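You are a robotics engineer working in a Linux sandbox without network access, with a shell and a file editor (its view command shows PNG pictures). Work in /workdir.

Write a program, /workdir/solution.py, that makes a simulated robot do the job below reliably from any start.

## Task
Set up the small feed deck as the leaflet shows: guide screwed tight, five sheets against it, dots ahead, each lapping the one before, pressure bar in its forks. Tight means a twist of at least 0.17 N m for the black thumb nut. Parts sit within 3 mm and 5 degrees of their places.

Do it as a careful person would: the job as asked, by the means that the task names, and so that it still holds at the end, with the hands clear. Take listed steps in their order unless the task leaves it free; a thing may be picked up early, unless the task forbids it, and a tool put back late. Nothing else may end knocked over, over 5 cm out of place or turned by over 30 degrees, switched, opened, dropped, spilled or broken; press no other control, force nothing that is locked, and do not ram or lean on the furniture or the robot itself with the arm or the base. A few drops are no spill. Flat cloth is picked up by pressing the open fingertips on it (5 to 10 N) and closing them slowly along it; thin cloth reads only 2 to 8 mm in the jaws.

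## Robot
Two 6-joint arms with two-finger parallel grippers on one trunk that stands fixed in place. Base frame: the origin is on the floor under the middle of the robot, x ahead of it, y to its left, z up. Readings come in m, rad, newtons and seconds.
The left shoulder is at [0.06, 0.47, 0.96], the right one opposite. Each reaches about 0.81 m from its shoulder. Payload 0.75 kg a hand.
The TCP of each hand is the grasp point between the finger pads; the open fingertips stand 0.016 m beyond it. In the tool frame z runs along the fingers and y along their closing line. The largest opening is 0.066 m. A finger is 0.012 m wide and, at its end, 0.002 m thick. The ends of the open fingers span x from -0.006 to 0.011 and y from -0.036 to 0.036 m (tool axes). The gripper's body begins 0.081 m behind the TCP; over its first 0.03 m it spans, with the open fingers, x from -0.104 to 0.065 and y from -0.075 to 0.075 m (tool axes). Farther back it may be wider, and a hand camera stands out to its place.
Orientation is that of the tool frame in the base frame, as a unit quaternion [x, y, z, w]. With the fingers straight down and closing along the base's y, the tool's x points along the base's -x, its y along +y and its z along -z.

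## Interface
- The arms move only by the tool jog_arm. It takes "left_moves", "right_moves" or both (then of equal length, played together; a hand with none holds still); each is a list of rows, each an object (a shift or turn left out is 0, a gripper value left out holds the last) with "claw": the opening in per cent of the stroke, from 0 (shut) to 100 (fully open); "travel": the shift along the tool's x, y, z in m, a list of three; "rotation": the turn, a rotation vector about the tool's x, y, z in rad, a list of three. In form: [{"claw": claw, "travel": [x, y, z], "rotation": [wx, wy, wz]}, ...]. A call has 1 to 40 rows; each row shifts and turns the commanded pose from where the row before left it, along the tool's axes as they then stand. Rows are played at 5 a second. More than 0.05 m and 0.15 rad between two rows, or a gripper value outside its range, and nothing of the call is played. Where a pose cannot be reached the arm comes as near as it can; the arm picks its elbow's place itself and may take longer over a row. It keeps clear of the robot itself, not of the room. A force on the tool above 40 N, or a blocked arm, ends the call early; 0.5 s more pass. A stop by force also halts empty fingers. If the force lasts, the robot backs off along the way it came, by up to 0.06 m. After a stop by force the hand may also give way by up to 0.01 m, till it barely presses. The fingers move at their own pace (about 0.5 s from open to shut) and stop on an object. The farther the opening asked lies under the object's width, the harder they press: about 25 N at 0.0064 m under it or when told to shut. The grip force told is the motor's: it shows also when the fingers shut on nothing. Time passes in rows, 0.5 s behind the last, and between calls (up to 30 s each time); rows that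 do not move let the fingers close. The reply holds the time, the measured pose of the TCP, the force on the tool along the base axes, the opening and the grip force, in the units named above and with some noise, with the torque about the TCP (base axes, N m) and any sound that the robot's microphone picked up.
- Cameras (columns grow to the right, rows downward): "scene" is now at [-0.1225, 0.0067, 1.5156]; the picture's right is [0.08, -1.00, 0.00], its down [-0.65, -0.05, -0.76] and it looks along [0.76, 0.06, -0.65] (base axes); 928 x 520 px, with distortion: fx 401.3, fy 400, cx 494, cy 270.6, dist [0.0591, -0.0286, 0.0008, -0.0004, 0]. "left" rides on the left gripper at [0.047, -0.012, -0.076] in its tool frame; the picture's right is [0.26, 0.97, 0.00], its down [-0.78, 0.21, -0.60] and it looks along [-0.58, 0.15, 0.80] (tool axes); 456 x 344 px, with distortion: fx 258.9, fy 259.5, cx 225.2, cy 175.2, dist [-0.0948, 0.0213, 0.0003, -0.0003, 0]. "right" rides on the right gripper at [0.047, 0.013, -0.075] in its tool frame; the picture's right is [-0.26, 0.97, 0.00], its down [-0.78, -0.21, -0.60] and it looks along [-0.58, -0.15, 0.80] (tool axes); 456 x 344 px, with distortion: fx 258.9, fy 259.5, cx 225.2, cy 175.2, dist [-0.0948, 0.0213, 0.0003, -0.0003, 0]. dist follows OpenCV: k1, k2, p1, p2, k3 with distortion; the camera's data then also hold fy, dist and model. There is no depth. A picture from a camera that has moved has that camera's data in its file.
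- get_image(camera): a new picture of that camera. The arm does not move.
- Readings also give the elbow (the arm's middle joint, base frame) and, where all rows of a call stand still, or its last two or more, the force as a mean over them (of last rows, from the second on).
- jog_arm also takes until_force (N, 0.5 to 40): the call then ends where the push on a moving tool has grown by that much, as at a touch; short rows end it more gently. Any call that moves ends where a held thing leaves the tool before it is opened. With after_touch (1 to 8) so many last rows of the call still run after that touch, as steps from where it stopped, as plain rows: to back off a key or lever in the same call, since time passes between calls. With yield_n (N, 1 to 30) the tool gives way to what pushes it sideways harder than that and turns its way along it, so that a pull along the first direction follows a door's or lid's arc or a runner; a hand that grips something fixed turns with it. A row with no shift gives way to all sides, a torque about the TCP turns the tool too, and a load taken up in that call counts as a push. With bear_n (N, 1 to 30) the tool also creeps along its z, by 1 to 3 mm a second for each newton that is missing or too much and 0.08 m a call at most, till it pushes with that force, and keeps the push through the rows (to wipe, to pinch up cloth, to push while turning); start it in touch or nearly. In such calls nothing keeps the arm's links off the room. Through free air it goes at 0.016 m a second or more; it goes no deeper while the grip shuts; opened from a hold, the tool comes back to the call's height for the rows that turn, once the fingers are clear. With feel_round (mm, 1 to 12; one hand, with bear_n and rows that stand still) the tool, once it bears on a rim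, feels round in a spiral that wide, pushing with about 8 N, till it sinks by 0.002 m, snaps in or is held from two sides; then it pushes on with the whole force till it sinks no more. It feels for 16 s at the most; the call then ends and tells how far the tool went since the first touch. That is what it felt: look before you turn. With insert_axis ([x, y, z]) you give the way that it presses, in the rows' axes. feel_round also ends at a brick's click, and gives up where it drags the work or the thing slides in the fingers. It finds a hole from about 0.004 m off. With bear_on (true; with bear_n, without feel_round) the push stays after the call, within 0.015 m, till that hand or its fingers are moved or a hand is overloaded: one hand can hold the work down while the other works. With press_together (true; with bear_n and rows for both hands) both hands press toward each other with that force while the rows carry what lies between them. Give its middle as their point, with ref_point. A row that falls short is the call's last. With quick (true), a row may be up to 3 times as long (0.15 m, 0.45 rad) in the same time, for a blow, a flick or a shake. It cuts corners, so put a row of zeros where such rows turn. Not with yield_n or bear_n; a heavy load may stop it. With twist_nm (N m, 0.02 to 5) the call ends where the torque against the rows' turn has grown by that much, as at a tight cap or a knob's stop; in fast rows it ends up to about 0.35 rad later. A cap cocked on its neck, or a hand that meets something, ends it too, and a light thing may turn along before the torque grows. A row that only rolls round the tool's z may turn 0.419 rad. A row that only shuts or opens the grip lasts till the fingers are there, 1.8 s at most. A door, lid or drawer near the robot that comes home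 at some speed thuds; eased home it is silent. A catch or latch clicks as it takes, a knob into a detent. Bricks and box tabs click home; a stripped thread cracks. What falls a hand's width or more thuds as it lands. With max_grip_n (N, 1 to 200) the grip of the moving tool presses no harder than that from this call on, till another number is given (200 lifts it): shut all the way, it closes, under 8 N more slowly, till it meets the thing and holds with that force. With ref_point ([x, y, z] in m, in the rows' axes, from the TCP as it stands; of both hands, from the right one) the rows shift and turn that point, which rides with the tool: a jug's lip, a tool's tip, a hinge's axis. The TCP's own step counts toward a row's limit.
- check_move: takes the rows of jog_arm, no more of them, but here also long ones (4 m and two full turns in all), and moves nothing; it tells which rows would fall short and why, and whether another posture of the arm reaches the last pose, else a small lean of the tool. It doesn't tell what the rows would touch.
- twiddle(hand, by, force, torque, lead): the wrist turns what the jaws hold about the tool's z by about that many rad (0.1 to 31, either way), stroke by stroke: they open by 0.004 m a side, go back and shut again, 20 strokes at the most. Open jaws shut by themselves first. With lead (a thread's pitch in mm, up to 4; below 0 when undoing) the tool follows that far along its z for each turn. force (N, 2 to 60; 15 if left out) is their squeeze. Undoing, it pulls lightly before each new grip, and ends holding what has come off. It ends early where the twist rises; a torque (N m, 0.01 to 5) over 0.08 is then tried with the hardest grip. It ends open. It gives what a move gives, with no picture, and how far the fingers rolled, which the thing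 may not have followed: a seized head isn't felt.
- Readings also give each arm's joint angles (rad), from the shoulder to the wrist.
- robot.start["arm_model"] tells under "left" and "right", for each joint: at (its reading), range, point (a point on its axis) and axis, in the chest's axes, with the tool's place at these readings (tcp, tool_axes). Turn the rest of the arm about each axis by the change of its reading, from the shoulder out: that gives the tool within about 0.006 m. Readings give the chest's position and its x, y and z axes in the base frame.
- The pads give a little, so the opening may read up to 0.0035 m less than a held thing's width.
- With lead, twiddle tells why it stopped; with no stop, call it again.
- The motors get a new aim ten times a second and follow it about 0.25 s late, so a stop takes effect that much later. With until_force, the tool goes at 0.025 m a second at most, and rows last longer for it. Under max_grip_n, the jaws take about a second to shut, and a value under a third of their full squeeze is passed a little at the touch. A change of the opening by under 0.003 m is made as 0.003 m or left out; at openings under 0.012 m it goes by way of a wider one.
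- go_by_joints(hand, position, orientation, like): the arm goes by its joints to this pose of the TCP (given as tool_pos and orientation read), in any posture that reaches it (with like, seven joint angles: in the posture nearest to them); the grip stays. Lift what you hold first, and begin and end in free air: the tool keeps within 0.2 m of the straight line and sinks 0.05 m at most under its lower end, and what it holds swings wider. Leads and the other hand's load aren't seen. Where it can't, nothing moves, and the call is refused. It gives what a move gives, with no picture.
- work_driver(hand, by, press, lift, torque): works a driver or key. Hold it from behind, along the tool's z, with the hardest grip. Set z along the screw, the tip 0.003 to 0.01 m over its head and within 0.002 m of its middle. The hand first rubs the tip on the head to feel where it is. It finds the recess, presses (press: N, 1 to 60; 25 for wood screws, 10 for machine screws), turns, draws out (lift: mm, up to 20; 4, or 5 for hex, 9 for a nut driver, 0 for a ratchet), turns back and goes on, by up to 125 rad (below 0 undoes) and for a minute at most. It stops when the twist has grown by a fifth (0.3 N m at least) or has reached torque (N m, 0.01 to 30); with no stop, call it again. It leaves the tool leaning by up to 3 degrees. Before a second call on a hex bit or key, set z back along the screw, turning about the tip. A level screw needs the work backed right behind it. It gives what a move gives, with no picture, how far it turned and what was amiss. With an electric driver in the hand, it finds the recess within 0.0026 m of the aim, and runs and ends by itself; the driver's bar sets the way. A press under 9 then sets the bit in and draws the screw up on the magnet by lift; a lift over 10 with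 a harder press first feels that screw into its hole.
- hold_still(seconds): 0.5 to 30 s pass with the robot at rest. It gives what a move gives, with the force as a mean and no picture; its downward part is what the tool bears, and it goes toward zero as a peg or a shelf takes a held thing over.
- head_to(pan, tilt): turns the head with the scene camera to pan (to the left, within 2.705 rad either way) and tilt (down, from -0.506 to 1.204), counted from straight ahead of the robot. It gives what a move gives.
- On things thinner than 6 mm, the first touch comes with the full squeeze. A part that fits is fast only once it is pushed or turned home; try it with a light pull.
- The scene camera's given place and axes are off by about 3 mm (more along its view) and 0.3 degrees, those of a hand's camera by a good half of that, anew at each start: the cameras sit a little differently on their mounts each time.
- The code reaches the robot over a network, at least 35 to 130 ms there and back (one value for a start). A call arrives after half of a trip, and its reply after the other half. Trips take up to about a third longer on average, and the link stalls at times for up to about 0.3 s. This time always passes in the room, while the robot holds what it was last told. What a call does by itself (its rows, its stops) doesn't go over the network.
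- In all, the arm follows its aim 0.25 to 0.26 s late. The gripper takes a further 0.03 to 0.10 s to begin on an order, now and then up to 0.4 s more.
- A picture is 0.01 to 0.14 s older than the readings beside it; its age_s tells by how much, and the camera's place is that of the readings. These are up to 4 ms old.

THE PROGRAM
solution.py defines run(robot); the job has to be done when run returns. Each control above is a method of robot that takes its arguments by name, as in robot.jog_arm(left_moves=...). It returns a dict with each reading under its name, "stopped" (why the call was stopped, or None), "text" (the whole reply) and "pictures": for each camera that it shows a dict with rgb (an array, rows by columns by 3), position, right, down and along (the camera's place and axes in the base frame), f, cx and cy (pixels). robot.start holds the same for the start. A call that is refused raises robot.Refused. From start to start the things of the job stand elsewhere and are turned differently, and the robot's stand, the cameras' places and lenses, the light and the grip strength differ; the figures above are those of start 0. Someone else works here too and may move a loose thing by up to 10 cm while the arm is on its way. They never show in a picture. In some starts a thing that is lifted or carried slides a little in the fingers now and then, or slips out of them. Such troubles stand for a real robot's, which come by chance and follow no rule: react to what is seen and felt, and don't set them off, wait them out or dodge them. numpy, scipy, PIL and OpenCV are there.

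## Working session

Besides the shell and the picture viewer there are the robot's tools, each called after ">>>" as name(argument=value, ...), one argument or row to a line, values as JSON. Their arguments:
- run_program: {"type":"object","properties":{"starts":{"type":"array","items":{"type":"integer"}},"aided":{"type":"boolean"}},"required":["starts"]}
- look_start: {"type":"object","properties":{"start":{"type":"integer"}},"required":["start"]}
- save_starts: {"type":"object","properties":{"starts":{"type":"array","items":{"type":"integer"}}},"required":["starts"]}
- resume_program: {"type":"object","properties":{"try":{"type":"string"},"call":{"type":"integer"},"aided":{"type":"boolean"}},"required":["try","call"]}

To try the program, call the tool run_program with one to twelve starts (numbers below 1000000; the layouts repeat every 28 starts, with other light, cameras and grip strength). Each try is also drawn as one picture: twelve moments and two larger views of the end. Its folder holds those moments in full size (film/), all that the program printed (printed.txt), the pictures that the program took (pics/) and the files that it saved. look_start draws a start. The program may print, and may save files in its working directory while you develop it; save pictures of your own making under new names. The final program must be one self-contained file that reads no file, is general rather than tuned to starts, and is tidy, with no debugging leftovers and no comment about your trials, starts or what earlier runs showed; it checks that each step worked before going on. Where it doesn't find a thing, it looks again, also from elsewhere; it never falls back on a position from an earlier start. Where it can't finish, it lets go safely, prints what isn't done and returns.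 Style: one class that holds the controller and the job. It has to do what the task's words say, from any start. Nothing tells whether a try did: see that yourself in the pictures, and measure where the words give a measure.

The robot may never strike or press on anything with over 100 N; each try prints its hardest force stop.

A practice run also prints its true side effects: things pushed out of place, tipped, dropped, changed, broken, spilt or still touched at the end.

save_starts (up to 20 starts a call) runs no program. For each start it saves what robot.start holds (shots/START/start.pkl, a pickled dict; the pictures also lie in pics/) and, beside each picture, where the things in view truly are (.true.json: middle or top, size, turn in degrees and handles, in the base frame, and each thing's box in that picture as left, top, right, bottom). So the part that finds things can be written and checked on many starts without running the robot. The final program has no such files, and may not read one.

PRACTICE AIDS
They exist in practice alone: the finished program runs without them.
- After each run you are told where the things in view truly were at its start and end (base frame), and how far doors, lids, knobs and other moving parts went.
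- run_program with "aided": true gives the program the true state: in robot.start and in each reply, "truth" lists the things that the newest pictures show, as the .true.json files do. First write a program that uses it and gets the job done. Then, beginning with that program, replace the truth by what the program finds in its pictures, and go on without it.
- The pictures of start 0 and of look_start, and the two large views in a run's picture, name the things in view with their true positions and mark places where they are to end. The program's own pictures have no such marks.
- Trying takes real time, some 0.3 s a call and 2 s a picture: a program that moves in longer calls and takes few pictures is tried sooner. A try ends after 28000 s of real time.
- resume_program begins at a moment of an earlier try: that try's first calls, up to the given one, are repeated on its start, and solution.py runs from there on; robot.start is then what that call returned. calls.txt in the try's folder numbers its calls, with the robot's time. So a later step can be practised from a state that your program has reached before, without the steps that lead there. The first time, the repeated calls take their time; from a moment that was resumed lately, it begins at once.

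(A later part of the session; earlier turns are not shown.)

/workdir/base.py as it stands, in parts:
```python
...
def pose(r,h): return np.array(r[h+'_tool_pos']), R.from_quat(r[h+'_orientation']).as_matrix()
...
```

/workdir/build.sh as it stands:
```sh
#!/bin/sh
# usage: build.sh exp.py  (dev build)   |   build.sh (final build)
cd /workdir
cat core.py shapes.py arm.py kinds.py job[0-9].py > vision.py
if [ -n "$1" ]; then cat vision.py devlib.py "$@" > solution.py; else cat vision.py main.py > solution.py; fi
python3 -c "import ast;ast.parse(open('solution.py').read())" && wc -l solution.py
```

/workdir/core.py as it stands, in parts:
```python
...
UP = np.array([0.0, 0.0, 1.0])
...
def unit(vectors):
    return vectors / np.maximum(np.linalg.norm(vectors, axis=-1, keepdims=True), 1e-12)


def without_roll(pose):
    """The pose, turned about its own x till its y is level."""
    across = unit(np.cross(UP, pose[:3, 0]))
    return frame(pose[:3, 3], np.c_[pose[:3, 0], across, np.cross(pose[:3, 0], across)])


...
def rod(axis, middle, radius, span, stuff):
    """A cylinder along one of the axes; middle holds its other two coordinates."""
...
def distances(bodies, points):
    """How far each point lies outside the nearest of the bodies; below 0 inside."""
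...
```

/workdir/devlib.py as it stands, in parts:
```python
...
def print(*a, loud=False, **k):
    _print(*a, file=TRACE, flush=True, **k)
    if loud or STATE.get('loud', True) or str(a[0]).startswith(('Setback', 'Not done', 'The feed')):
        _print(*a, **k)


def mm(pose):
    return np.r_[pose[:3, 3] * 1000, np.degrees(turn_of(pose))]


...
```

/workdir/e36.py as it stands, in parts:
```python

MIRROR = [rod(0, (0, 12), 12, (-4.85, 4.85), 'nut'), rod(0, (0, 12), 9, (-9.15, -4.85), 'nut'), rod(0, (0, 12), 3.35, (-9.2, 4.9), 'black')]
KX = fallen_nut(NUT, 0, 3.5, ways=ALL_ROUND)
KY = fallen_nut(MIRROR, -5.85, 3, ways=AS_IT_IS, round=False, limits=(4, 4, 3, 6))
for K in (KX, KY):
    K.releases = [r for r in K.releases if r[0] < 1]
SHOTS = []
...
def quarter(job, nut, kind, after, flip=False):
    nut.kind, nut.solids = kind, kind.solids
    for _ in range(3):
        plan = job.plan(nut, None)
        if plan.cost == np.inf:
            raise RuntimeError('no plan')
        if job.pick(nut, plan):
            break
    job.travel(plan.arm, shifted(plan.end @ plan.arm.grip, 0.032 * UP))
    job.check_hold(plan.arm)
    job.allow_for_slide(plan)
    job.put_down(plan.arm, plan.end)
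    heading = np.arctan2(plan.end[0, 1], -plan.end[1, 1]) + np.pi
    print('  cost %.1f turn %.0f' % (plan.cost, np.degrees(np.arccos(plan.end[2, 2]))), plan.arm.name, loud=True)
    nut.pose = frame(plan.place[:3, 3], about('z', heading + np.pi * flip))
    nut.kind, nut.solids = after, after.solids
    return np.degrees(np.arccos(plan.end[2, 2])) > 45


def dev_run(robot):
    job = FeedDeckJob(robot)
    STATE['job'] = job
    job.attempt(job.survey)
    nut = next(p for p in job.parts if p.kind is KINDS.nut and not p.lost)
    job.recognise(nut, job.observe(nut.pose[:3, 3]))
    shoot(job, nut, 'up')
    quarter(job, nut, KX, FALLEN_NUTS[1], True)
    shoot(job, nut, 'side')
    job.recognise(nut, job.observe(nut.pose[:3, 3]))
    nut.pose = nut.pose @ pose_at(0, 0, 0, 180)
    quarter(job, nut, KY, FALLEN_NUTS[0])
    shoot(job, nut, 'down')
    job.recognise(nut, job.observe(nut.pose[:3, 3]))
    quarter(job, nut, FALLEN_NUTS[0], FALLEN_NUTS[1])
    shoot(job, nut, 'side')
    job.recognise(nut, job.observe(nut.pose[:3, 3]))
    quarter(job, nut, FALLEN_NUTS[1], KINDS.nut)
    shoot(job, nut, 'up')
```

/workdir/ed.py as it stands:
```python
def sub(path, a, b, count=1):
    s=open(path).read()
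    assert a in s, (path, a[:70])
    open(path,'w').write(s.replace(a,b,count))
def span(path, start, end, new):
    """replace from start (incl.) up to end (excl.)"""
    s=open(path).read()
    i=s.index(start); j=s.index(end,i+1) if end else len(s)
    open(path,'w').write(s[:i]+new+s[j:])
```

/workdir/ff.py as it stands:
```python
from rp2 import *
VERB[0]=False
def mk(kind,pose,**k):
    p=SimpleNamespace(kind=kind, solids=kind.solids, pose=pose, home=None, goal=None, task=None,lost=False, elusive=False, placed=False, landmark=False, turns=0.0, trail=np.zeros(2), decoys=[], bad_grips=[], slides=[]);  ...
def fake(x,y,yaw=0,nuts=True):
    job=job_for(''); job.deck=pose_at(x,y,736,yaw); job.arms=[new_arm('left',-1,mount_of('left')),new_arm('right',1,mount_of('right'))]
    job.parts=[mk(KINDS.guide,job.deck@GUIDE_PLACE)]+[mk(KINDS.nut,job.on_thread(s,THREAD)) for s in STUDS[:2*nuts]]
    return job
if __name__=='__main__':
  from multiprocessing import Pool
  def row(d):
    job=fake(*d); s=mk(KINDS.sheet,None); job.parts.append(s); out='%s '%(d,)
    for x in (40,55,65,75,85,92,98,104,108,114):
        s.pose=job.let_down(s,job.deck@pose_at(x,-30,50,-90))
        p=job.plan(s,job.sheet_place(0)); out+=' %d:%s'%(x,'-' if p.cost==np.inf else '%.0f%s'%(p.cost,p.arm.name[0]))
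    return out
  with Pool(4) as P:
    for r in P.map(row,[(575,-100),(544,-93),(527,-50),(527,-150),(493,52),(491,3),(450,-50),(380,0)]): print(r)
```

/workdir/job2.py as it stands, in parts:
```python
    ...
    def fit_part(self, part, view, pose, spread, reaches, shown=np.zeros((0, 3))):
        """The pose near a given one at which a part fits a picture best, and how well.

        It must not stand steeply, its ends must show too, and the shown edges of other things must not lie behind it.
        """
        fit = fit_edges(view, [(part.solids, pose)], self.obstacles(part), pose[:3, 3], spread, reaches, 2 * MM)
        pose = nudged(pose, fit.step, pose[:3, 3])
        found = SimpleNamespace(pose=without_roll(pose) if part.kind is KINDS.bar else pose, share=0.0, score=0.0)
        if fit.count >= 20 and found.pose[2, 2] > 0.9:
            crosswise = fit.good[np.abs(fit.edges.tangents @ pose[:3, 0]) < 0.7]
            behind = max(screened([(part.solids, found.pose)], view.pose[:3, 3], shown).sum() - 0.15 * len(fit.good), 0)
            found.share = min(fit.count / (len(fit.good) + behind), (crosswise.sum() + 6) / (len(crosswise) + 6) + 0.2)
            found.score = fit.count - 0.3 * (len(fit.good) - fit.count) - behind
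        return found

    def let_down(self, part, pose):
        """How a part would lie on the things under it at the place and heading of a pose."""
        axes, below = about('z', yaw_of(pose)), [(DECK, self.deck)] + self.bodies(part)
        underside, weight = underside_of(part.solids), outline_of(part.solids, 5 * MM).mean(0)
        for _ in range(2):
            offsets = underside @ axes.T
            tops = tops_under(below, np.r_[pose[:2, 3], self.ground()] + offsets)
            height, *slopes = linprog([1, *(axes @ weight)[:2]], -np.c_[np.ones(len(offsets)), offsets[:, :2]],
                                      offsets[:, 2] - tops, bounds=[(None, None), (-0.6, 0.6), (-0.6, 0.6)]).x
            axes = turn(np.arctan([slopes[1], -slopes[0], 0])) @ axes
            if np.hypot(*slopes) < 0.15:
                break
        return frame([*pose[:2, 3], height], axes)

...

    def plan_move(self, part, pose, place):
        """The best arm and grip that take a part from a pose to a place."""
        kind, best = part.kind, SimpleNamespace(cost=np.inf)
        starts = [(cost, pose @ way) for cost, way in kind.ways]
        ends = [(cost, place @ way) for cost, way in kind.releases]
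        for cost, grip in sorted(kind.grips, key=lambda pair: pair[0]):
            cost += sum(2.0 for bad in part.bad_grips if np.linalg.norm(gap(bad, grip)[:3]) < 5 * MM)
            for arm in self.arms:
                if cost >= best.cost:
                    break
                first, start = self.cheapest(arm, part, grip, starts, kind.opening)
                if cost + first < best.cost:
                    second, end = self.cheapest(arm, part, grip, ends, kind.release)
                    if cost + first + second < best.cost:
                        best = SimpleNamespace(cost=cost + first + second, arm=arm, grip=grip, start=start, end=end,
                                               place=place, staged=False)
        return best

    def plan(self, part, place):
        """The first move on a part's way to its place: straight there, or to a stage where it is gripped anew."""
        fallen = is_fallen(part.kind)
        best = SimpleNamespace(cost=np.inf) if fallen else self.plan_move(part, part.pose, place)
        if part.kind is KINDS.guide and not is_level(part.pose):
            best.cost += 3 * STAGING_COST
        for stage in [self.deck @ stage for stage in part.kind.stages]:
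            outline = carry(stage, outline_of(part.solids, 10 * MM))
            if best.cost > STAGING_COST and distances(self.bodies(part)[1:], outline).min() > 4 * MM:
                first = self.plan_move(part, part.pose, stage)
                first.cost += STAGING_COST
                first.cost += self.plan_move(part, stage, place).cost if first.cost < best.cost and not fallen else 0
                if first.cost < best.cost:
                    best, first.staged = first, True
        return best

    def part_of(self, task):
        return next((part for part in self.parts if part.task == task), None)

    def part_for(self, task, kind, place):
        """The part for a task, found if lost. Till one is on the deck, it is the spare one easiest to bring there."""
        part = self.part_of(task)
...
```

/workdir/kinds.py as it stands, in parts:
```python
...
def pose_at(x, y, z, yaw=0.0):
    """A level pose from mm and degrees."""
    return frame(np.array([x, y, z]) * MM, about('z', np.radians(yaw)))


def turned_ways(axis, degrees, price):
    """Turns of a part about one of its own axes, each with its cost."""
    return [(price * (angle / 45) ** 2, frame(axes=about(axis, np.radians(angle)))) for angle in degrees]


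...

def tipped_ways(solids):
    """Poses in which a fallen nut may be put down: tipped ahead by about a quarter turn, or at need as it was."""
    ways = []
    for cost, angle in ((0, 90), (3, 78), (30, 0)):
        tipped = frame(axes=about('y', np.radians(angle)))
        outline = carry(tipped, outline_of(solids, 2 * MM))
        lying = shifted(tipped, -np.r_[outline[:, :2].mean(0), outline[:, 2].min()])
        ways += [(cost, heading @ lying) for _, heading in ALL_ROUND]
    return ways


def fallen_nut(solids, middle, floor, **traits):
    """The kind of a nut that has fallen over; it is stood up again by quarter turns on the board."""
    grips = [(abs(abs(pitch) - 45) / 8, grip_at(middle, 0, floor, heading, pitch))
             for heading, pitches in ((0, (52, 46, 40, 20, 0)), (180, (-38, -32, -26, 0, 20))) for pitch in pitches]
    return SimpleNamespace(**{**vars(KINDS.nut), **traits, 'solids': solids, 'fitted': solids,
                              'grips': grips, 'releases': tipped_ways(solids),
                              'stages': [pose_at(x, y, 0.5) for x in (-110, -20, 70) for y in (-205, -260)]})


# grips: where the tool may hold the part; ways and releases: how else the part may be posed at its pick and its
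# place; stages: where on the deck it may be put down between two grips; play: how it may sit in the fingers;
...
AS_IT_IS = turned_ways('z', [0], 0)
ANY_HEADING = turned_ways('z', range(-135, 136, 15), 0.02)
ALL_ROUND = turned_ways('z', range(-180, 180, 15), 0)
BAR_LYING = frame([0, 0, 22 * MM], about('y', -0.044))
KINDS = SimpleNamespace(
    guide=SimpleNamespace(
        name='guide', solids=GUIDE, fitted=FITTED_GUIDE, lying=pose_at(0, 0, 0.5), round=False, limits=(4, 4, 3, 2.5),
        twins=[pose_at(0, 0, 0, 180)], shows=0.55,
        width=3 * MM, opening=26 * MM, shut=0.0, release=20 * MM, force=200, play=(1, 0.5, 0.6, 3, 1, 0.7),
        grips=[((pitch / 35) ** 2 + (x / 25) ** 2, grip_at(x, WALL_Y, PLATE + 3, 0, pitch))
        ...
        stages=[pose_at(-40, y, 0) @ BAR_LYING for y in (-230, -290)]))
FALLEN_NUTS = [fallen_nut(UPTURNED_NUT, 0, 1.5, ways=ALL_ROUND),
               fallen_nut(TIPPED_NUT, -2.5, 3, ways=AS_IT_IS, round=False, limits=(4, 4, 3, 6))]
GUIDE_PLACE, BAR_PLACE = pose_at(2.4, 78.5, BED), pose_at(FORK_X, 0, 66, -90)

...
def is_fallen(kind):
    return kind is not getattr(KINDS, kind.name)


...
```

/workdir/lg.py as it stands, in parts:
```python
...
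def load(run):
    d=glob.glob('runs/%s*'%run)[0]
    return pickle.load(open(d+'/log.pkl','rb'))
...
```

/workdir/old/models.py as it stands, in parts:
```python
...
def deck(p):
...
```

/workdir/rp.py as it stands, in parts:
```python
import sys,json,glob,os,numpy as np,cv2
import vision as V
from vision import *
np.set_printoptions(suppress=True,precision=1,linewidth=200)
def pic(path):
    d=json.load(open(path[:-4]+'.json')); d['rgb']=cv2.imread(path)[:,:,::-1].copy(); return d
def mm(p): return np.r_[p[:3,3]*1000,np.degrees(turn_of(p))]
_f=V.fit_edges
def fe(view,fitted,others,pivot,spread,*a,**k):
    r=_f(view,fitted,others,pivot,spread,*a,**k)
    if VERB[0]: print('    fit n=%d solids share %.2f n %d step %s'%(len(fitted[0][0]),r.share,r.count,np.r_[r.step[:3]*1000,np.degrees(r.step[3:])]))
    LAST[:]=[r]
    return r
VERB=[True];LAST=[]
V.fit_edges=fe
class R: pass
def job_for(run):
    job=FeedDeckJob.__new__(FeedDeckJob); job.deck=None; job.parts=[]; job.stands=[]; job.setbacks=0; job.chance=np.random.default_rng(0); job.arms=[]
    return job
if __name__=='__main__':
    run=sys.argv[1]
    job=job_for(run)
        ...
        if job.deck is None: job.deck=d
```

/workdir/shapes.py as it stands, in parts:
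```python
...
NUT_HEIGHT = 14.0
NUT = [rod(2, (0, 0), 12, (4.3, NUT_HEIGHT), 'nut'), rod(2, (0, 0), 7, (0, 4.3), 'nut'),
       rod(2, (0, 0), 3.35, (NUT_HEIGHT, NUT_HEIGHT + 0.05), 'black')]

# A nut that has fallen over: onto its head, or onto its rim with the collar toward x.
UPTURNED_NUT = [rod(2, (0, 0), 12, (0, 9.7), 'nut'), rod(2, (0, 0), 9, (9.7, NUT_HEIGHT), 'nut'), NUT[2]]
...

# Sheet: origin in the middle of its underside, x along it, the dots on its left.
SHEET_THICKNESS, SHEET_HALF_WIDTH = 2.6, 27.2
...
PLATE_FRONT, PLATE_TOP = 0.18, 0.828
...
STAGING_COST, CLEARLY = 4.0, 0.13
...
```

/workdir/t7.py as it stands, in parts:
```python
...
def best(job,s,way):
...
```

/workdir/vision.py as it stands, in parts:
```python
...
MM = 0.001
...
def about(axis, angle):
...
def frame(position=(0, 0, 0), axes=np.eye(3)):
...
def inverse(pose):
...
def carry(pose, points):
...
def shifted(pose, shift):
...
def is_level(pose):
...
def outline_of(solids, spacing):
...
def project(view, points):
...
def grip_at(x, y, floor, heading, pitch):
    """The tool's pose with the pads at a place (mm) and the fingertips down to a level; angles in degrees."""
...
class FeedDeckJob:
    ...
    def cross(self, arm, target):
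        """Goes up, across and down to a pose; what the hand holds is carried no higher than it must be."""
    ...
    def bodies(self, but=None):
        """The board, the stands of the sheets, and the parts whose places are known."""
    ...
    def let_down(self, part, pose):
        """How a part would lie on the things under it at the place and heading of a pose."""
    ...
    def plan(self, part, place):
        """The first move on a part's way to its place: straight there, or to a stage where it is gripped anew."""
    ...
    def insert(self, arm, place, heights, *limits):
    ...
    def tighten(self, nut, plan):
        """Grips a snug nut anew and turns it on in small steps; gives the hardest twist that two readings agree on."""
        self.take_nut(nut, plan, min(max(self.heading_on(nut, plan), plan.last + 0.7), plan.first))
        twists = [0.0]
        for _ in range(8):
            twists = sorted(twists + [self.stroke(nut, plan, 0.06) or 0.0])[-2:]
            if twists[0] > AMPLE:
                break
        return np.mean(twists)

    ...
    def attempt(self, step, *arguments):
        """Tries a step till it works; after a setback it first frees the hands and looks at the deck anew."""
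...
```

```bash
cd /workdir && cat > /tmp/p.py <<'EOF'
import sys; sys.path.insert(0,'/workdir')
from ed import *
span('kinds.py', "def tipped_ways(solids)", "def fallen_nut", '''def tipped_ways(solids):
    """Poses in which a fallen nut may be put down: tipped ahead by about a quarter turn, or at need as it was.

    Its x stays near that of the deck, since the hand needs room before and behind it.
    """
    ways = []
    for cost, angle in ((0, 90), (3, 78), (30, 0)):
        tipped = frame(axes=about('y', np.radians(angle)))
        outline = carry(tipped, outline_of(solids, 2 * MM))
        lying = shifted(tipped, -np.r_[outline[:, :2].mean(0), outline[:, 2].min()])
        ways += [(cost + more, heading @ lying) for more, heading in turned_ways('z', range(-30, 31, 15), 2)]
    return ways


''')
sub('kinds.py', "for x in (-110, -20, 70) for y in (-205, -260)]", "for x in (-140, -85, -30, 25) for y in (-220, -250)]")
sub('kinds.py', """ALL_ROUND = turned_ways('z', range(-180, 180, 15), 0)
""", "")
sub('kinds.py', "ways=ALL_ROUND", "ways=turned_ways('z', range(-180, 180, 15), 0)")
sub('e36.py', "ways=ALL_ROUND", "ways=FALLEN_NUTS[0].ways")
sub('e36.py', "if r[0] < 1]", "if r[0] < 2]")
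sub('e36.py', """    job.attempt(job.survey)
""", """    job.attempt(job.survey)
    job.attempt(job.fit_guide)
""")
EOF
python3 /tmp/p.py; ./build.sh; cat > t8.py <<'EOF'
from ff import *
import time
from multiprocessing import Pool
def row(d):
    rng=np.random.default_rng(1); out='%s\n'%(d,)
    for i in range(14):
        job=fake(*d,nuts=False); job.parts.append(mk(KINDS.bar,job.deck@pose_at(25,-349,0)@BAR_LYING))
        k=FALLEN_NUTS[i%2]; x,y,h=rng.uniform(-165,165),rng.uniform(-320,-150) if i<10 else rng.uniform(-110,40),rng.uniform(-180,180)
        if i>=10: x*=0.6
        s=mk(k,None); job.parts.append(s); s.pose=job.let_down(s,job.deck@pose_at(x,y,50,h)); t=time.time()
        out+='  %s (%.0f %.0f %.0f):'%('UT'[i%2],x,y,h)
        for _ in range(4):
            p=job.plan(s,None)
            if p.cost==np.inf: out+=' -'; break
            ang=np.degrees(np.arccos(np.clip(p.end[2,2],-1,1))); out+=' %.0f%s/%.0f@%.0f'%(p.cost,p.arm.name[0],ang,mm(inverse(job.deck)@p.place)[0])
            s.pose=frame(p.place[:3,3],about('z',np.arctan2(-p.end[0,1],p.end[1,1])))
            if ang>45:
                if s.kind is FALLEN_NUTS[1]: break
                s.kind=FALLEN_NUTS[1]; s.solids=s.kind.solids
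        out+=' %.1fs\n'%(time.time()-t)
    return out
with Pool(4) as P:
    for r in P.map(row,[(575,-100),(493,52),(377,-100),(377,50)]): print(r)
EOF
python3 t8.py
```

```text
1989 solution.py
(575, -100)
  U (4 -158 -128): 5r/90@-140 7r/90@-140 2.1s
  T (148 -267 -28): - 0.4s
  U (108 -250 18): 5r/90@-140 7r/90@-140 1.6s
  T (-156 -192 14): - 0.4s
  U (-56 -186 -71): 5r/90@-140 7r/90@-140 1.5s
  T (-15 -297 -35): - 0.3s
  U (-98 -275 90): 5r/90@-140 7r/90@-140 1.6s
  T (-72 -238 173): - 0.3s
  U (152 -197 15): 5r/90@-140 7r/90@-140 1.1s
  T (-74 -293 169): - 0.4s
  U (3 -93 44): 5r/90@-140 7r/90@-140 1.8s
  T (55 -18 150): - 0.0s
  U (-91 -31 -15): 5r/90@-140 7r/90@-140 2.5s
  T (-87 -14 127): - 0.4s

(493, 52)
  U (4 -158 -128): 5r/90@-140 6r/90@-140 2.7s
  T (148 -267 -28): - 0.4s
  U (108 -250 18): 5r/90@-140 6r/90@-140 2.1s
  T (-156 -192 14): - 0.6s
  U (-56 -186 -71): 5r/90@-140 6r/90@-140 2.9s
  T (-15 -297 -35): - 0.4s
  U (-98 -275 90): 5r/90@-140 6r/90@-140 2.1s
  T (-72 -238 173): - 0.5s
  U (152 -197 15): 5r/90@-140 6r/90@-140 2.1s
  T (-74 -293 169): - 0.5s
  U (3 -93 44): 5r/90@-140 6r/90@-140 1.7s
  T (55 -18 150): - 0.1s
  U (-91 -31 -15): 5r/90@-140 6r/90@-140 2.8s
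  T (-87 -14 127): - 0.4s

(377, -100)
  U (4 -158 -128): 5r/90@-140 39r/0@-140 39r/0@-140 39r/0@-140 4.7s
  T (148 -267 -28): - 0.5s
  U (108 -250 18): 5r/90@-140 39r/0@-140 39r/0@-140 39r/0@-140 5.7s
  T (-156 -192 14): - 0.4s
  U (-56 -186 -71): 6r/90@-140 39r/0@-140 39r/0@-140 39r/0@-140 5.3s
  T (-15 -297 -35): - 0.3s
  U (-98 -275 90): 6r/90@-140 39r/0@-140 39r/0@-140 39r/0@-140 3.5s
  T (-72 -238 173): - 0.3s
  U (152 -197 15): 5r/90@-140 39r/0@-140 39r/0@-140 39r/0@-140 2.3s
  T (-74 -293 169): - 0.3s
  U (3 -93 44): 5r/90@-140 39r/0@-140 39r/0@-140 39r/0@-140 2.4s
  T (55 -18 150): - 0.2s
  U (-91 -31 -15): 5r/90@-140 39r/0@-140 39r/0@-140 39r/0@-140 2.9s
  T (-87 -14 127): - 0.2s

(377, 50)
  U (4 -158 -128): 5r/90@-140 38r/0@-140 38r/0@-140 38r/0@-140 5.4s
  T (148 -267 -28): - 0.5s
  U (108 -250 18): 5r/90@-140 38r/0@-140 38r/0@-140 38r/0@-140 4.7s
  T (-156 -192 14): - 0.6s
  U (-56 -186 -71): 5r/90@-140 38r/0@-140 38r/0@-140 38r/0@-140 5.9s
  T (-15 -297 -35): - 0.5s
  U (-98 -275 90): 6r/90@-30 6r/90@-30 2.4s
  T (-72 -238 173): - 0.3s
  U (152 -197 15): 5r/90@-140 38r/0@-140 38r/0@-140 38r/0@-140 2.6s
  T (-74 -293 169): - 0.3s
  U (3 -93 44): 5r/90@-140 38r/0@-140 38r/0@-140 38r/0@-140 2.7s
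  T (55 -18 150): - 0.1s
  U (-91 -31 -15): 5r/90@-140 38r/0@-140 38r/0@-140 38r/0@-140 3.0s
  T (-87 -14 127): - 0.2s
```

```bash
cd /workdir && cat > /tmp/p.py <<'EOF'
import sys; sys.path.insert(0,'/workdir')
from ed import *
span('shapes.py', "# A nut that has fallen over", "# Sheet: origin", '''# A nut that has fallen onto its head; and one on its rim, with the origin in its head and the collar toward x.
UPTURNED_NUT = [rod(2, (0, 0), 12, (0, 9.7), 'nut'), rod(2, (0, 0), 9, (9.7, NUT_HEIGHT), 'nut'), NUT[2]]
TIPPED_NUT = [rod(0, (0, 0), 12, (-4.85, 4.85), 'nut'), rod(0, (0, 0), 9, (4.85, 9.15), 'nut'),
              rod(0, (0, 0), 3.35, (-4.9, 9.2), 'black')]

''')
sub('kinds.py', "fallen_nut(TIPPED_NUT, -2.5, 3, ways=AS_IT_IS, round=False, limits=(4, 4, 3, 6))]",
 "fallen_nut(TIPPED_NUT, -2.5, -9, ways=AS_IT_IS, lying=pose_at(0, 0, 12.5), round=False, limits=(4, 4, 3, 6))]")
span('core.py', "def without_roll(pose)", "    across = unit(np.cross(UP, pose", '''def without_roll(solids, pose):
    """The pose of a thing; one that rolls about its own x is turned till its y is level."""
    if solids[0].axis != 0:
        return pose
''')
sub('job2.py', "pose=without_roll(pose) if part.kind is KINDS.bar else pose,", "pose=without_roll(part.solids, pose),")
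sub('job2.py', "        return frame([*pose[:2, 3], height], axes)", "        return without_roll(part.solids, frame([*pose[:2, 3], height], axes))")
sub('job2.py', """            if best.cost > STAGING_COST and distances(self.bodies(part)[1:], outline).min() > 4 * MM:
""", """            cramped = fallen and stage[0, 3] < PLATE_FRONT + 0.18
            if best.cost > STAGING_COST and not cramped and distances(self.bodies(part)[1:], outline).min() > 4 * MM:
""")
sub('t8.py', "s.pose=frame(p.place[:3,3],about", "s.pose=frame(p.place[:3,3]+[0,0,.012],about")
EOF
python3 /tmp/p.py; ./build.sh; python3 t8.py
```

```text
1992 solution.py
(575, -100)
  U (4 -158 -128): 5r/90@-140 7r/90@-140 2.1s
  T (148 -267 -28): 5r/90@-140 0.9s
  U (108 -250 18): 5r/90@-140 7r/90@-140 1.4s
  T (-156 -192 14): 40r/0@-140 7r/90@-140 0.8s
  U (-56 -186 -71): 5r/90@-140 7r/90@-140 1.8s
  T (-15 -297 -35): 5r/90@-140 0.7s
  U (-98 -275 90): 5r/90@-140 7r/90@-140 1.0s
  T (-72 -238 173): 7r/90@-140 0.3s
  U (152 -197 15): 5r/90@-140 7r/90@-140 0.6s
  T (-74 -293 169): 10r/78@-140 0.4s
  U (3 -93 44): 5r/90@-140 7r/90@-140 0.8s
  T (55 -18 150): - 0.0s
  U (-91 -31 -15): 5r/90@-140 7r/90@-140 1.3s
  T (-87 -14 127): - 0.2s

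(493, 52)
  U (4 -158 -128): 5r/90@-85 6r/90@-85 2.1s
  T (148 -267 -28): 5r/90@-85 0.7s
  U (108 -250 18): 5r/90@-85 6r/90@-85 1.5s
  T (-156 -192 14): 8r/78@-85 0.8s
  U (-56 -186 -71): 5r/90@-85 6r/90@-85 2.2s
  T (-15 -297 -35): 5r/90@-85 0.5s
  U (-98 -275 90): 5r/90@-85 6r/90@-85 1.0s
  T (-72 -238 173): 6r/90@-85 0.3s
  U (152 -197 15): 5r/90@-85 6r/90@-85 0.7s
  T (-74 -293 169): 10r/78@-85 0.3s
  U (3 -93 44): 5r/90@-85 6r/90@-85 0.8s
  T (55 -18 150): - 0.0s
  U (-91 -31 -15): 5r/90@-85 6r/90@-85 1.3s
  T (-87 -14 127): - 0.1s

(377, -100)
  U (4 -158 -128): 5r/90@25 39r/0@25 39r/0@25 39r/0@25 0.8s
  T (148 -267 -28): 5r/90@25 0.3s
  U (108 -250 18): 5r/90@25 39r/0@25 39r/0@25 39r/0@25 0.9s
  T (-156 -192 14): 39r/0@25 39r/0@25 39r/0@25 39r/0@25 0.7s
  U (-56 -186 -71): 6r/90@25 39r/0@25 39r/0@25 39r/0@25 0.7s
  T (-15 -297 -35): 6r/90@25 0.3s
  U (-98 -275 90): 6r/90@25 39r/0@25 39r/0@25 39r/0@25 1.0s
  T (-72 -238 173): 6r/90@25 0.4s
  U (152 -197 15): 5r/90@25 39r/0@25 39r/0@25 39r/0@25 0.8s
  T (-74 -293 169): 10r/78@25 0.3s
  U (3 -93 44): 5r/90@25 39r/0@25 39r/0@25 39r/0@25 0.8s
  T (55 -18 150): - 0.1s
  U (-91 -31 -15): 5r/90@25 39r/0@25 39r/0@25 39r/0@25 0.8s
  T (-87 -14 127): - 0.1s

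(377, 50)
  U (4 -158 -128): 5r/90@25 6r/90@25 1.0s
  T (148 -267 -28): 5r/90@25 0.3s
  U (108 -250 18): 5r/90@25 6r/90@25 0.6s
  T (-156 -192 14): 38r/0@25 6r/90@25 0.5s
  U (-56 -186 -71): 5r/90@25 6r/90@25 1.0s
  T (-15 -297 -35): 6r/90@25 0.2s
  U (-98 -275 90): 6r/90@25 5r/90@25 0.8s
  T (-72 -238 173): 6r/90@25 0.2s
  U (152 -197 15): 5r/90@25 6r/90@25 0.6s
  T (-74 -293 169): 10r/78@25 0.2s
  U (3 -93 44): 5r/90@25 6r/90@25 0.5s
  T (55 -18 150): - 0.0s
  U (-91 -31 -15): 5r/90@25 6r/90@25 0.9s
  T (-87 -14 127): - 0.3s
```

```bash
cd /workdir && cat > /tmp/p.py <<'EOF'
import sys; sys.path.insert(0,'/workdir')
from ed import *
sub('kinds.py', "grip_at(middle, 0, floor, heading, pitch))\n             for heading, pitches", "grip_at(middle, 0, floor + 3.5 * (abs(pitch) < 25), heading, pitch))\n             for heading, pitches")
sub('kinds.py', "for x in (-140, -85, -30, 25) for y in (-220, -250)]", "for x in range(-140, 141, 56) for y in (-220, -250)]")
span('kinds.py', "FALLEN_NUTS = [", "GUIDE_PLACE, BAR_PLACE", '''KINDS.upturned = fallen_nut(UPTURNED_NUT, 0, 1.5, ways=turned_ways('z', range(-180, 180, 15), 0))
KINDS.tipped = fallen_nut(TIPPED_NUT, -2.5, -9, ways=AS_IT_IS, lying=pose_at(0, 0, 12.5), round=False,
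                          limits=(4, 4, 3, 6))
''')
span('job2.py', "    def plan_move(self, part, pose, place):", "        starts = [(cost, pose @ way)", '''    def plan_move(self, part, pose, place, kind=None):
        """The best arm and grip that take a part, as it is or as another kind, from a pose to a place."""
        kind, best = kind or part.kind, SimpleNamespace(cost=np.inf)
''')
span('job2.py', "    def plan(self, part, place):", "    def part_of(self, task)", '''    def plan(self, part, place):
        """The first move on a part's way to its place: straight there, or to a stage where it is gripped anew.

        A fallen nut goes to a stage on which it can be stood up from its rim.
        """
        fallen = is_fallen(part.kind)
        best = SimpleNamespace(cost=np.inf) if fallen else self.plan_move(part, part.pose, place)
        if part.kind is KINDS.guide and not is_level(part.pose):
            best.cost += 3 * STAGING_COST
        for stage in [self.deck @ stage for stage in part.kind.stages]:
            outline = carry(stage, outline_of(part.solids, 10 * MM))
            if best.cost > STAGING_COST and distances(self.bodies(part)[1:], outline).min() > 4 * MM:
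                first = self.plan_move(part, part.pose, stage)
                first.cost += STAGING_COST
                onward = (stage @ KINDS.tipped.lying, stage, KINDS.tipped) if fallen else (stage, place)
                first.cost += self.plan_move(part, *onward).cost if first.cost < best.cost else 0
                if first.cost < best.cost:
                    best, first.staged = first, True
        return best

''')
for f in ('t8.py','e36.py'):
    s=open(f).read().replace('FALLEN_NUTS[0]','KINDS.upturned').replace('FALLEN_NUTS[1]','KINDS.tipped').replace('FALLEN_NUTS[i%2]','(KINDS.upturned,KINDS.tipped)[i%2]'); open(f,'w').write(s)
sub('t8.py', '[(575,-100),(493,52),(377,-100),(377,50)]', '[(575,-100),(493,52),(377,-100),(394,-141),(451,-153),(377,50)]')
sub('t8.py', 'range(14)', 'range(8)')
sub('t8.py', 'if i<10 else', 'if i<4 else')
sub('t8.py', 'if i>=10', 'if i>=4')
EOF
python3 /tmp/p.py; ./build.sh; python3 t8.py
```

```text
1996 solution.py
(575, -100)
  U (4 -158 -128): 8r/90@-140 9r/90@-140 3.7s
  T (148 -267 -28): 7r/90@-140 1.1s
  U (108 -250 18): 7r/90@-140 9r/90@-140 2.6s
  T (-156 -192 14): 42r/0@-140 9r/90@-140 1.9s
  U (-34 8 -71): 7r/90@-140 9r/90@-140 3.3s
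  T (-9 -90 -35): 7r/90@-140 1.5s
  U (-59 -71 90): 8r/90@-140 9r/90@-140 3.9s
  T (-43 -37 173): 41r/0@-140 9r/90@-140 1.8s

(493, 52)
  U (4 -158 -128): 6r/90@-140 7r/90@-140 5.1s
  T (148 -267 -28): 6r/90@-140 1.6s
  U (108 -250 18): 6r/90@-140 7r/90@-140 4.5s
  T (-156 -192 14): 10r/78@-140 2.1s
  U (-34 8 -71): 6r/90@-140 7r/90@-140 5.5s
  T (-9 -90 -35): - 0.6s
  U (-59 -71 90): 7r/90@-140 7r/90@-140 8.3s
  T (-43 -37 173): 40r/0@-140 7r/90@-140 3.9s

(377, -100)
  U (4 -158 -128): 11r/90@84 11r/90@84 6.3s
  T (148 -267 -28): 11r/90@84 3.0s
  U (108 -250 18): 11r/90@84 11r/90@84 7.9s
  T (-156 -192 14): 44r/0@84 13r/90@-28 3.7s
  U (-34 8 -71): 11r/90@84 11r/90@84 7.4s
  T (-9 -90 -35): 11r/90@84 2.4s
  U (-59 -71 90): 11r/90@84 11r/90@84 7.2s
  T (-43 -37 173): 43r/0@84 13r/90@-28 4.9s

(394, -141)
  U (4 -158 -128): 39r/90@84 40r/90@84 5.3s
  T (148 -267 -28): 39r/90@84 2.8s
  U (108 -250 18): 39r/90@84 70r/0@84 70r/0@84 70r/0@84 12.1s
  T (-156 -192 14): 72r/0@140 40r/90@84 4.3s
  U (-34 8 -71): 39r/90@84 40r/90@84 6.3s
  T (-9 -90 -35): 39r/90@84 2.9s
  U (-59 -71 90): 39r/90@84 40r/90@84 6.5s
  T (-43 -37 173): 71r/0@84 70r/0@84 70r/0@84 70r/0@84 7.4s

(451, -153)
  U (4 -158 -128): 38r/90@28 70r/0@28 70r/0@28 70r/0@28 8.8s
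  T (148 -267 -28): 38r/90@28 2.2s
  U (108 -250 18): 38r/90@28 70r/0@28 70r/0@28 70r/0@28 10.5s
  T (-156 -192 14): 73r/0@28 70r/0@28 70r/0@28 70r/0@28 4.8s
  U (-34 8 -71): 38r/90@28 70r/0@28 70r/0@28 70r/0@28 4.2s
  T (-9 -90 -35): 38r/90@28 1.3s
  U (-59 -71 90): 39r/90@28 70r/0@28 70r/0@28 70r/0@28 5.0s
  T (-43 -37 173): 71r/0@28 70r/0@28 70r/0@28 70r/0@28 4.3s

(377, 50)
  U (4 -158 -128): 7r/90@28 7r/90@28 8.8s
  T (148 -267 -28): 7r/90@28 2.7s
  U (108 -250 18): 7r/90@28 7r/90@28 5.0s
  T (-156 -192 14): 40r/0@-28 7r/90@-28 2.8s
  U (-34 8 -71): 6r/90@28 7r/90@28 3.5s
  T (-9 -90 -35): 7r/90@28 1.6s
  U (-59 -71 90): 7r/90@-28 7r/90@-28 5.2s
  T (-43 -37 173): 39r/0@-28 7r/90@-28 3.2s
```

```bash
cd /workdir && cat > /tmp/p.py <<'EOF'
import sys; sys.path.insert(0,'/workdir')
from ed import *
span('kinds.py', "def tipped_ways(solids)", "# grips: where the tool", '''def tipped_way(solids, degrees):
    """The pose of a thing on level ground after it has been tipped ahead."""
    tipped = frame(axes=about('y', np.radians(degrees)))
    outline = carry(tipped, outline_of(solids, 2 * MM))
    return shifted(tipped, -np.r_[outline[:, :2].mean(0), outline[:, 2].min()])


def fallen_nut(solids, middle, floor, **traits):
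    """The kind of a nut that has fallen over. It is put down a quarter turn nearer to upright, or at need as it was."""
    grips = [(abs(abs(pitch) - 45) / 8, grip_at(middle, 0, floor + 3.5 * (abs(pitch) < 25), heading, pitch))
             for heading, pitches in ((0, (52, 46, 40, 20, 0)), (180, (-38, -32, -26, 0, 20))) for pitch in pitches]
    releases = [(cost, tipped_way(solids, degrees)) for cost, degrees in ((0, 90), (3, 78), (30, 0))]
    stages = [pose_at(x, -235, 0.5, yaw) for x in range(-140, 141, 56) for yaw in (0, -20, 20, -40, 40)]
    return SimpleNamespace(**{**vars(KINDS.nut), **traits, 'solids': solids, 'fitted': solids, 'grips': grips,
                              'releases': releases, 'stages': stages})


''')
sub('t8.py', '[(575,-100),(493,52),(377,-100),(394,-141),(451,-153),(377,50)]', '[(575,-100),(493,52),(377,-100),(394,-141),(451,-153),(377,50),(493,-145),(527,-150)]')
sub('t8.py', 'range(8)', 'range(4)')
sub('t8.py', "@%.0f'%(p.cost,p.arm.name[0],ang,mm(inverse(job.deck)@p.place)[0])", "@%.0f,%.0f'%(p.cost,p.arm.name[0],ang,*mm(inverse(job.deck)@p.place)[[0,5]])")
EOF
python3 /tmp/p.py; ./build.sh; python3 t8.py
```

```text
1990 solution.py
(575, -100)
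  U (4 -158 -128): 7r/90@-84,-20 7r/90@-84,-40 10.5s
  T (148 -267 -28): 6r/90@-84,-20 2.1s
  U (108 -250 18): 6r/90@-84,-20 7r/90@-84,-40 7.0s
  T (-156 -192 14): 41r/0@-84,-40 7r/90@-84,-40 5.6s

(493, 52)
  U (4 -158 -128): 6r/90@-84,-20 7r/90@-84,-40 10.8s
  T (148 -267 -28): 6r/90@-84,-20 3.0s
  U (108 -250 18): 6r/90@-84,-20 7r/90@-84,-40 8.3s
  T (-156 -192 14): 9r/78@-84,-20 3.4s

(377, -100)
  U (4 -158 -128): 7r/90@84,-20 7r/90@84,-20 10.5s
  T (148 -267 -28): 7r/90@84,-20 3.9s
  U (108 -250 18): 7r/90@84,-20 7r/90@84,-20 16.3s
  T (-156 -192 14): 40r/0@84,-20 7r/90@84,-20 6.9s

(394, -141)
  U (4 -158 -128): 9r/90@84,-40 11r/78@84,-40 11.9s
  T (148 -267 -28): 9r/90@84,-40 4.6s
  U (108 -250 18): 9r/90@84,-40 11r/78@84,-40 17.0s
  T (-156 -192 14): 42r/0@84,-40 11r/78@84,-40 7.3s

(451, -153)
  U (4 -158 -128): 7r/90@-84,-20 7r/90@-84,-40 9.7s
  T (148 -267 -28): 7r/90@-84,-20 3.7s
  U (108 -250 18): 7r/90@-84,-20 7r/90@-84,-40 12.9s
  T (-156 -192 14): 41r/0@-84,-40 7r/90@-84,-40 7.2s

(377, 50)
  U (4 -158 -128): 7r/90@28,-20 7r/90@28,-20 17.9s
  T (148 -267 -28): 7r/90@28,-20 4.7s
  U (108 -250 18): 7r/90@28,-20 7r/90@28,-20 12.1s
  T (-156 -192 14): 39r/0@28,-20 7r/90@28,-20 6.5s

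(493, -145)
  U (4 -158 -128): 7r/90@-84,-20 7r/90@-84,-40 10.7s
  T (148 -267 -28): 7r/90@-84,-20 3.4s
  U (108 -250 18): 7r/90@-84,-20 7r/90@-84,-40 10.0s
  T (-156 -192 14): 41r/0@-84,-40 7r/90@-84,-40 4.5s

(527, -150)
  U (4 -158 -128): 7r/90@-84,-20 7r/90@-84,-40 10.5s
  T (148 -267 -28): 7r/90@-84,-20 2.8s
  U (108 -250 18): 7r/90@-84,-20 7r/90@-84,-40 8.0s
  T (-156 -192 14): 41r/0@-84,-40 7r/90@-84,-40 4.0s
```

```bash
cd /workdir && cat > /tmp/p.py <<'EOF'
import sys; sys.path.insert(0,'/workdir')
from ed import *
span('e36.py', "MIRROR =", "KX =", "MIRROR = [rod(0, (0, 0), 12, (-4.85, 4.85), 'nut'), rod(0, (0, 0), 9, (-9.15, -4.85), 'nut'), rod(0, (0, 0), 3.35, (-9.2, 4.9), 'black')]\n")
sub('e36.py', "-5.85, 3,", "-5.85, -9,")
sub('e36.py', "nut.pose = frame(plan.place[:3, 3], about", "nut.pose = frame(plan.place[:3, 3] + 0.012 * UP * (after is KINDS.tipped), about")
sub('e36.py', "if r[0] < 2]", "if r[0] < 4]")
EOF
python3 /tmp/p.py; ./build.sh full.py e31.py e36.py
```

```text
2390 solution.py
```

>>> run_program(
  starts=[12,43,34,77],
  aided=true,
)

```text
start 12: the program ran to its end; ended at 518 s after 297 calls; force stops 0; side effects: none; picture: runs/075_start12/film.png
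truly, at the start (base frame, m): small feed deck middle [0.575, -0.1, 0.774], turned -89.0 degrees; aluminium guide middle [0.572, -0.295, 0.746], turned -89.0 degrees; small tag sheet middle [0.509, 0.089, 0.746], turned 3.0 degrees; small tag sheet middle [0.508, 0.173, 0.746], turned 0.0 degrees; small tag sheet middle [0.507, 0.257, 0.746], turned 2.0 degrees; small tag sheet middle [0.688, 0.149, 0.746], turned -1.0 degrees; small tag sheet middle [0.687, 0.233, 0.746], turned 2.0 degrees; pressure bar middle [0.604, -0.449, 0.758], turned 1.0 degrees; black thumb nut middle [0.426, -0.425, 0.743], turned -171.0 degrees; black thumb nut middle [0.556, -0.396, 0.743], turned -51.0 degrees
truly, at the end (base frame, m): small feed deck middle [0.575, -0.1, 0.774], turned -89.0 degrees; aluminium guide middle [0.577, -0.022, 0.782], turned -89.0 degrees; small tag sheet middle [0.509, 0.089, 0.746], turned 3.0 degrees; small tag sheet middle [0.508, 0.173, 0.746], turned 0.0 degrees; small tag sheet middle [0.507, 0.257, 0.746], turned 2.0 degrees; small tag sheet middle [0.688, 0.149, 0.746], turned -1.0 degrees; small tag sheet middle [0.687, 0.233, 0.746], turned 2.0 degrees; pressure bar middle [0.604, -0.449, 0.758], turned 1.0 degrees; black thumb nut middle [0.494, -0.344, 0.743], turned 35.0 degrees; black thumb nut middle [0.556, -0.396, 0.743], turned -51.0 degrees; folded red t-shirt middle [0.531, -0.625, 0.761], turned -89.0 degrees; folded red t-shirt middle [0.53, -0.633, 0.74], turned -91.0 degrees
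Setback: the guide is jammed on the studs.
up [ 9.3 -3.1  8.6] -171.0 0 thought yaw 1
  cost 7.1 turn 78 right
side [ 8.8 -3.3  2. ] 70.0 90 thought yaw 161
  cost 6.6 turn 90 right
down [  8.8 -10.3   8. ] 61.0 180 thought yaw -39
  cost 6.7 turn 90 right
side [ 6.8 -8.3  2. ] 51.0 90 thought yaw -39
  cost 6.7 turn 90 right
up [  8.8 -10.3   8. ] 35.0 0 thought yaw -39
calls 297 pictures 79 cpu 78 t 518

start 43: the program ran to its end; ended at 452 s after 254 calls; force stops 0; side effects: none; picture: runs/075_start43/film.png
truly, at the start (base frame, m): small feed deck middle [0.377, 0.05, 0.774], turned -90.0 degrees; aluminium guide middle [0.372, -0.145, 0.746], turned -90.0 degrees; small tag sheet middle [0.312, 0.24, 0.746], turned 2.0 degrees; small tag sheet middle [0.312, 0.324, 0.746], turned -1.0 degrees; small tag sheet middle [0.312, 0.408, 0.746], turned 1.0 degrees; small tag sheet middle [0.492, 0.298, 0.746], turned -2.0 degrees; small tag sheet middle [0.492, 0.382, 0.746], turned 1.0 degrees; pressure bar middle [0.402, -0.299, 0.758], turned 0.0 degrees; black thumb nut middle [0.455, -0.213, 0.743], turned -162.0 degrees; black thumb nut middle [0.213, -0.151, 0.743], turned 168.0 degrees; feed deck board middle [0.482, 0.05, 0.742], turned -90.0 degrees; feed deck leaflet middle [0.658, 0.05, 0.869], turned -90.0 degrees
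truly, at the end (base frame, m): small feed deck middle [0.377, 0.05, 0.774], turned -90.0 degrees; aluminium guide middle [0.38, 0.128, 0.782], turned -90.0 degrees; small tag sheet middle [0.312, 0.24, 0.746], turned 2.0 degrees; small tag sheet middle [0.312, 0.324, 0.746], turned -1.0 degrees; small tag sheet middle [0.312, 0.408, 0.746], turned 1.0 degrees; small tag sheet middle [0.492, 0.298, 0.746], turned -2.0 degrees; small tag sheet middle [0.492, 0.382, 0.746], turned 1.0 degrees; pressure bar middle [0.402, -0.299, 0.758], turned 0.0 degrees; black thumb nut middle [0.405, -0.186, 0.743], turned -155.0 degrees; black thumb nut middle [0.213, -0.151, 0.743], turned 168.0 degrees; folded red t-shirt middle [0.381, -0.475, 0.761], turned -89.0 degrees; folded red t-shirt middle [0.38, -0.483, 0.74], turned -91.0 degrees
up [ 2.9  0.2 10.8] -162.0 0 thought yaw 0
  cost 6.5 turn 78 right
side [ 1.6 -8.2  4.3] 70.0 90 thought yaw 160
  cost 6.8 turn 90 right
down [ 3.6  0.8 10.3] 78.0 180 thought yaw -20
  cost 6.5 turn 90 right
side [ 0.6 -3.2  3.3] -110.0 90 thought yaw -20
  cost 6.6 turn 90 right
up [ 2.6 -1.2 10.3] -155.0 0 thought yaw -20
calls 254 pictures 74 cpu 80 t 452

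start 34: the program ran to its end; ended at 434 s after 252 calls; force stops 0; side effects: none; picture: runs/075_start34/film.png
truly, at the start (base frame, m): small feed deck middle [0.394, -0.141, 0.774], turned -90.0 degrees; aluminium guide middle [0.389, -0.336, 0.746], turned -90.0 degrees; small tag sheet middle [0.328, 0.048, 0.746], turned 2.0 degrees; small tag sheet middle [0.328, 0.132, 0.746], turned -1.0 degrees; small tag sheet middle [0.328, 0.216, 0.746], turned 1.0 degrees; small tag sheet middle [0.508, 0.107, 0.746], turned -2.0 degrees; small tag sheet middle [0.508, 0.191, 0.746], turned 1.0 degrees; pressure bar middle [0.42, -0.49, 0.758], turned 0.0 degrees; black thumb nut middle [0.252, -0.331, 0.743], turned 13.0 degrees; black thumb nut middle [0.495, -0.43, 0.743], turned -151.0 degrees; feed deck board middle [0.499, -0.141, 0.742], turned -90.0 degrees; feed deck leaflet middle [0.674, -0.141, 0.869], turned -90.0 degrees
truly, at the end (base frame, m): small feed deck middle [0.394, -0.141, 0.774], turned -90.0 degrees; aluminium guide middle [0.396, -0.062, 0.782], turned -90.0 degrees; small tag sheet middle [0.328, 0.048, 0.746], turned 2.0 degrees; small tag sheet middle [0.328, 0.132, 0.746], turned -1.0 degrees; small tag sheet middle [0.328, 0.216, 0.746], turned 1.0 degrees; small tag sheet middle [0.508, 0.107, 0.746], turned -2.0 degrees; small tag sheet middle [0.508, 0.191, 0.746], turned 1.0 degrees; pressure bar middle [0.42, -0.49, 0.758], turned 0.0 degrees; black thumb nut middle [0.425, -0.382, 0.743], turned -52.0 degrees; black thumb nut middle [0.495, -0.43, 0.743], turned -151.0 degrees; folded red t-shirt middle [0.381, -0.675, 0.761], turned -89.0 degrees; folded red t-shirt middle [0.38, -0.683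, 0.74], turned -91.0 degrees
up [-1.8 -0.9  6.7] 13.0 0 thought yaw 0
  cost 7.5 turn 90 right
side [0.8 0.8 0.2] 70.0 90 thought yaw 160
  cost 7.6 turn 90 right
down [-1.2 -2.2  6.2] 3.0 180 thought yaw -20
  cost 7.5 turn 90 right
side [-3.2 -0.2  0.2] -107.0 90 thought yaw -20
  cost 7.6 turn 90 right
up [ 1.8 -6.2  6.2] -52.0 0 thought yaw -20
calls 252 pictures 74 cpu 79 t 434

start 77: the program ran to its end; ended at 400 s after 238 calls; force stops 0; side effects: none; picture: runs/075_start77/film.png
truly, at the start (base frame, m): small feed deck middle [0.482, 0.057, 0.774], turned -91.0 degrees; aluminium guide middle [0.473, -0.138, 0.746], turned -91.0 degrees; small tag sheet middle [0.42, 0.248, 0.746], turned 1.0 degrees; small tag sheet middle [0.421, 0.332, 0.746], turned -2.0 degrees; small tag sheet middle [0.423, 0.416, 0.746], turned 0.0 degrees; small tag sheet middle [0.601, 0.303, 0.746], turned -3.0 degrees; small tag sheet middle [0.602, 0.387, 0.746], turned 0.0 degrees; pressure bar middle [0.501, -0.292, 0.758], turned -1.0 degrees; black thumb nut middle [0.638, -0.233, 0.743], turned -155.0 degrees; black thumb nut middle [0.379, -0.228, 0.743], turned -43.0 degrees; folded red t-shirt middle [0.481, -0.475, 0.761], turned -89.0 degrees; folded red t-shirt middle [0.48, -0.483, 0.74], turned -91.0 degrees; feed deck board middle [0.587, 0.055, 0.742], turned -91.0 degrees
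truly, at the end (base frame, m): small feed deck middle [0.482, 0.057, 0.774], turned -91.0 degrees; aluminium guide middle [0.484, 0.136, 0.782], turned -91.0 degrees; small tag sheet middle [0.42, 0.248, 0.746], turned 1.0 degrees; small tag sheet middle [0.421, 0.332, 0.746], turned -2.0 degrees; small tag sheet middle [0.423, 0.416, 0.746], turned 0.0 degrees; small tag sheet middle [0.601, 0.303, 0.746], turned -3.0 degrees; small tag sheet middle [0.602, 0.387, 0.746], turned 0.0 degrees; pressure bar middle [0.501, -0.292, 0.758], turned -1.0 degrees; black thumb nut middle [0.638, -0.233, 0.743], turned -155.0 degrees; black thumb nut middle [0.444, -0.184, 0.749], turned 68.0 degrees; feed deck board middle [0.587, 0.055, 0.742], turned -91.0 degrees; folded red t-shirt middle [0.481, -0.475, 0.761], turned -89.0 degrees; folded red t-shirt middle [0.48, -0.483, 0.74], turned -91.0 degrees; feed deck leaflet middle [0.762, 0.053, 0.869], turned -91.0 degrees
up [2.5 2.3 6.9] -43.0 0 thought yaw -1
  cost 6.6 turn 90 right
side [-1.1 -3.2 -0.7] 68.0 90 thought yaw 159
  cost 6.5 turn 90 right
down [2.9 1.8 6.3] 114.0 180 thought yaw -21
  cost 6.5 turn 90 right
side [-2.1 -4.2  0.3] 68.0 90 thought yaw -21
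all last):
  File "solution.py", line 2132, in run
    dev_run(spy)
    ~~~~~~~^^^^^
  File "solution.py", line 2389, in dev_run
    quarter(job, nut, KINDS.tipped, KINDS.nut)
    ~~~~~~~^^^^^^^^^^^^^^^^^^^^^^^^^^^^^^^^^^^
  File "solution.py", line 2358, in quarter
    if job.pick(nut, plan):
       ~~~~~~~~^^^^^^^^^^^
  File "solution.py", line 2164, in g
    r = f(self, *a, **k)
  File "solution.py", line 1517, in pick
    self.come_down(arm, part, grip, kind.opening)
    ~~~~~~~~~~~~~~^^^^^^^^^^^^^^^^^^^^^^^^^^^^^^^
  File "solution.py", line 1501, in come_down
    raise RuntimeError('the %s is no longer under the hand' % part.kind.name)
RuntimeError: the nut is no longer under the hand

calls 238 pictures 69 cpu 71 t 399
```

```bash
cd /workdir; cat > t9.py <<'EOF'
from rp2 import *
import pickle
VERB[0]=False
runs=sorted(glob.glob('runs/075_*'))
rows=[]
for r in runs:
    S=pickle.load(open(r+'/shots.pkl','rb'))
    row=[]
    for i in (1,4,9,12,13,17,20,25,28,29):
        s=S[i]; v=s['view']; c=project(v,s['pose'][None,:3,3]+[0,0,0.007*(s['label']!='side')])[0]
        half=int(0.026/np.linalg.norm(s['pose'][:3,3]-v.pose[:3,3])*v.focal[0])
        im=cv2.getRectSubPix(np.uint8(v.rgb),(2*half,2*half),tuple(map(float,c)))
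        im=np.uint8(255*(cv2.resize(im,(140,140),interpolation=cv2.INTER_CUBIC)/255.)**0.6)[:,:,::-1].copy()
        cv2.putText(im,s['label'],(2,12),0,0.45,(0,255,255),1); row.append(im)
    rows.append(np.hstack(row))
cv2.imwrite('v/m.png',np.vstack(rows))
EOF
./build.sh; python3 t9.py
```

```text
1990 solution.py
```

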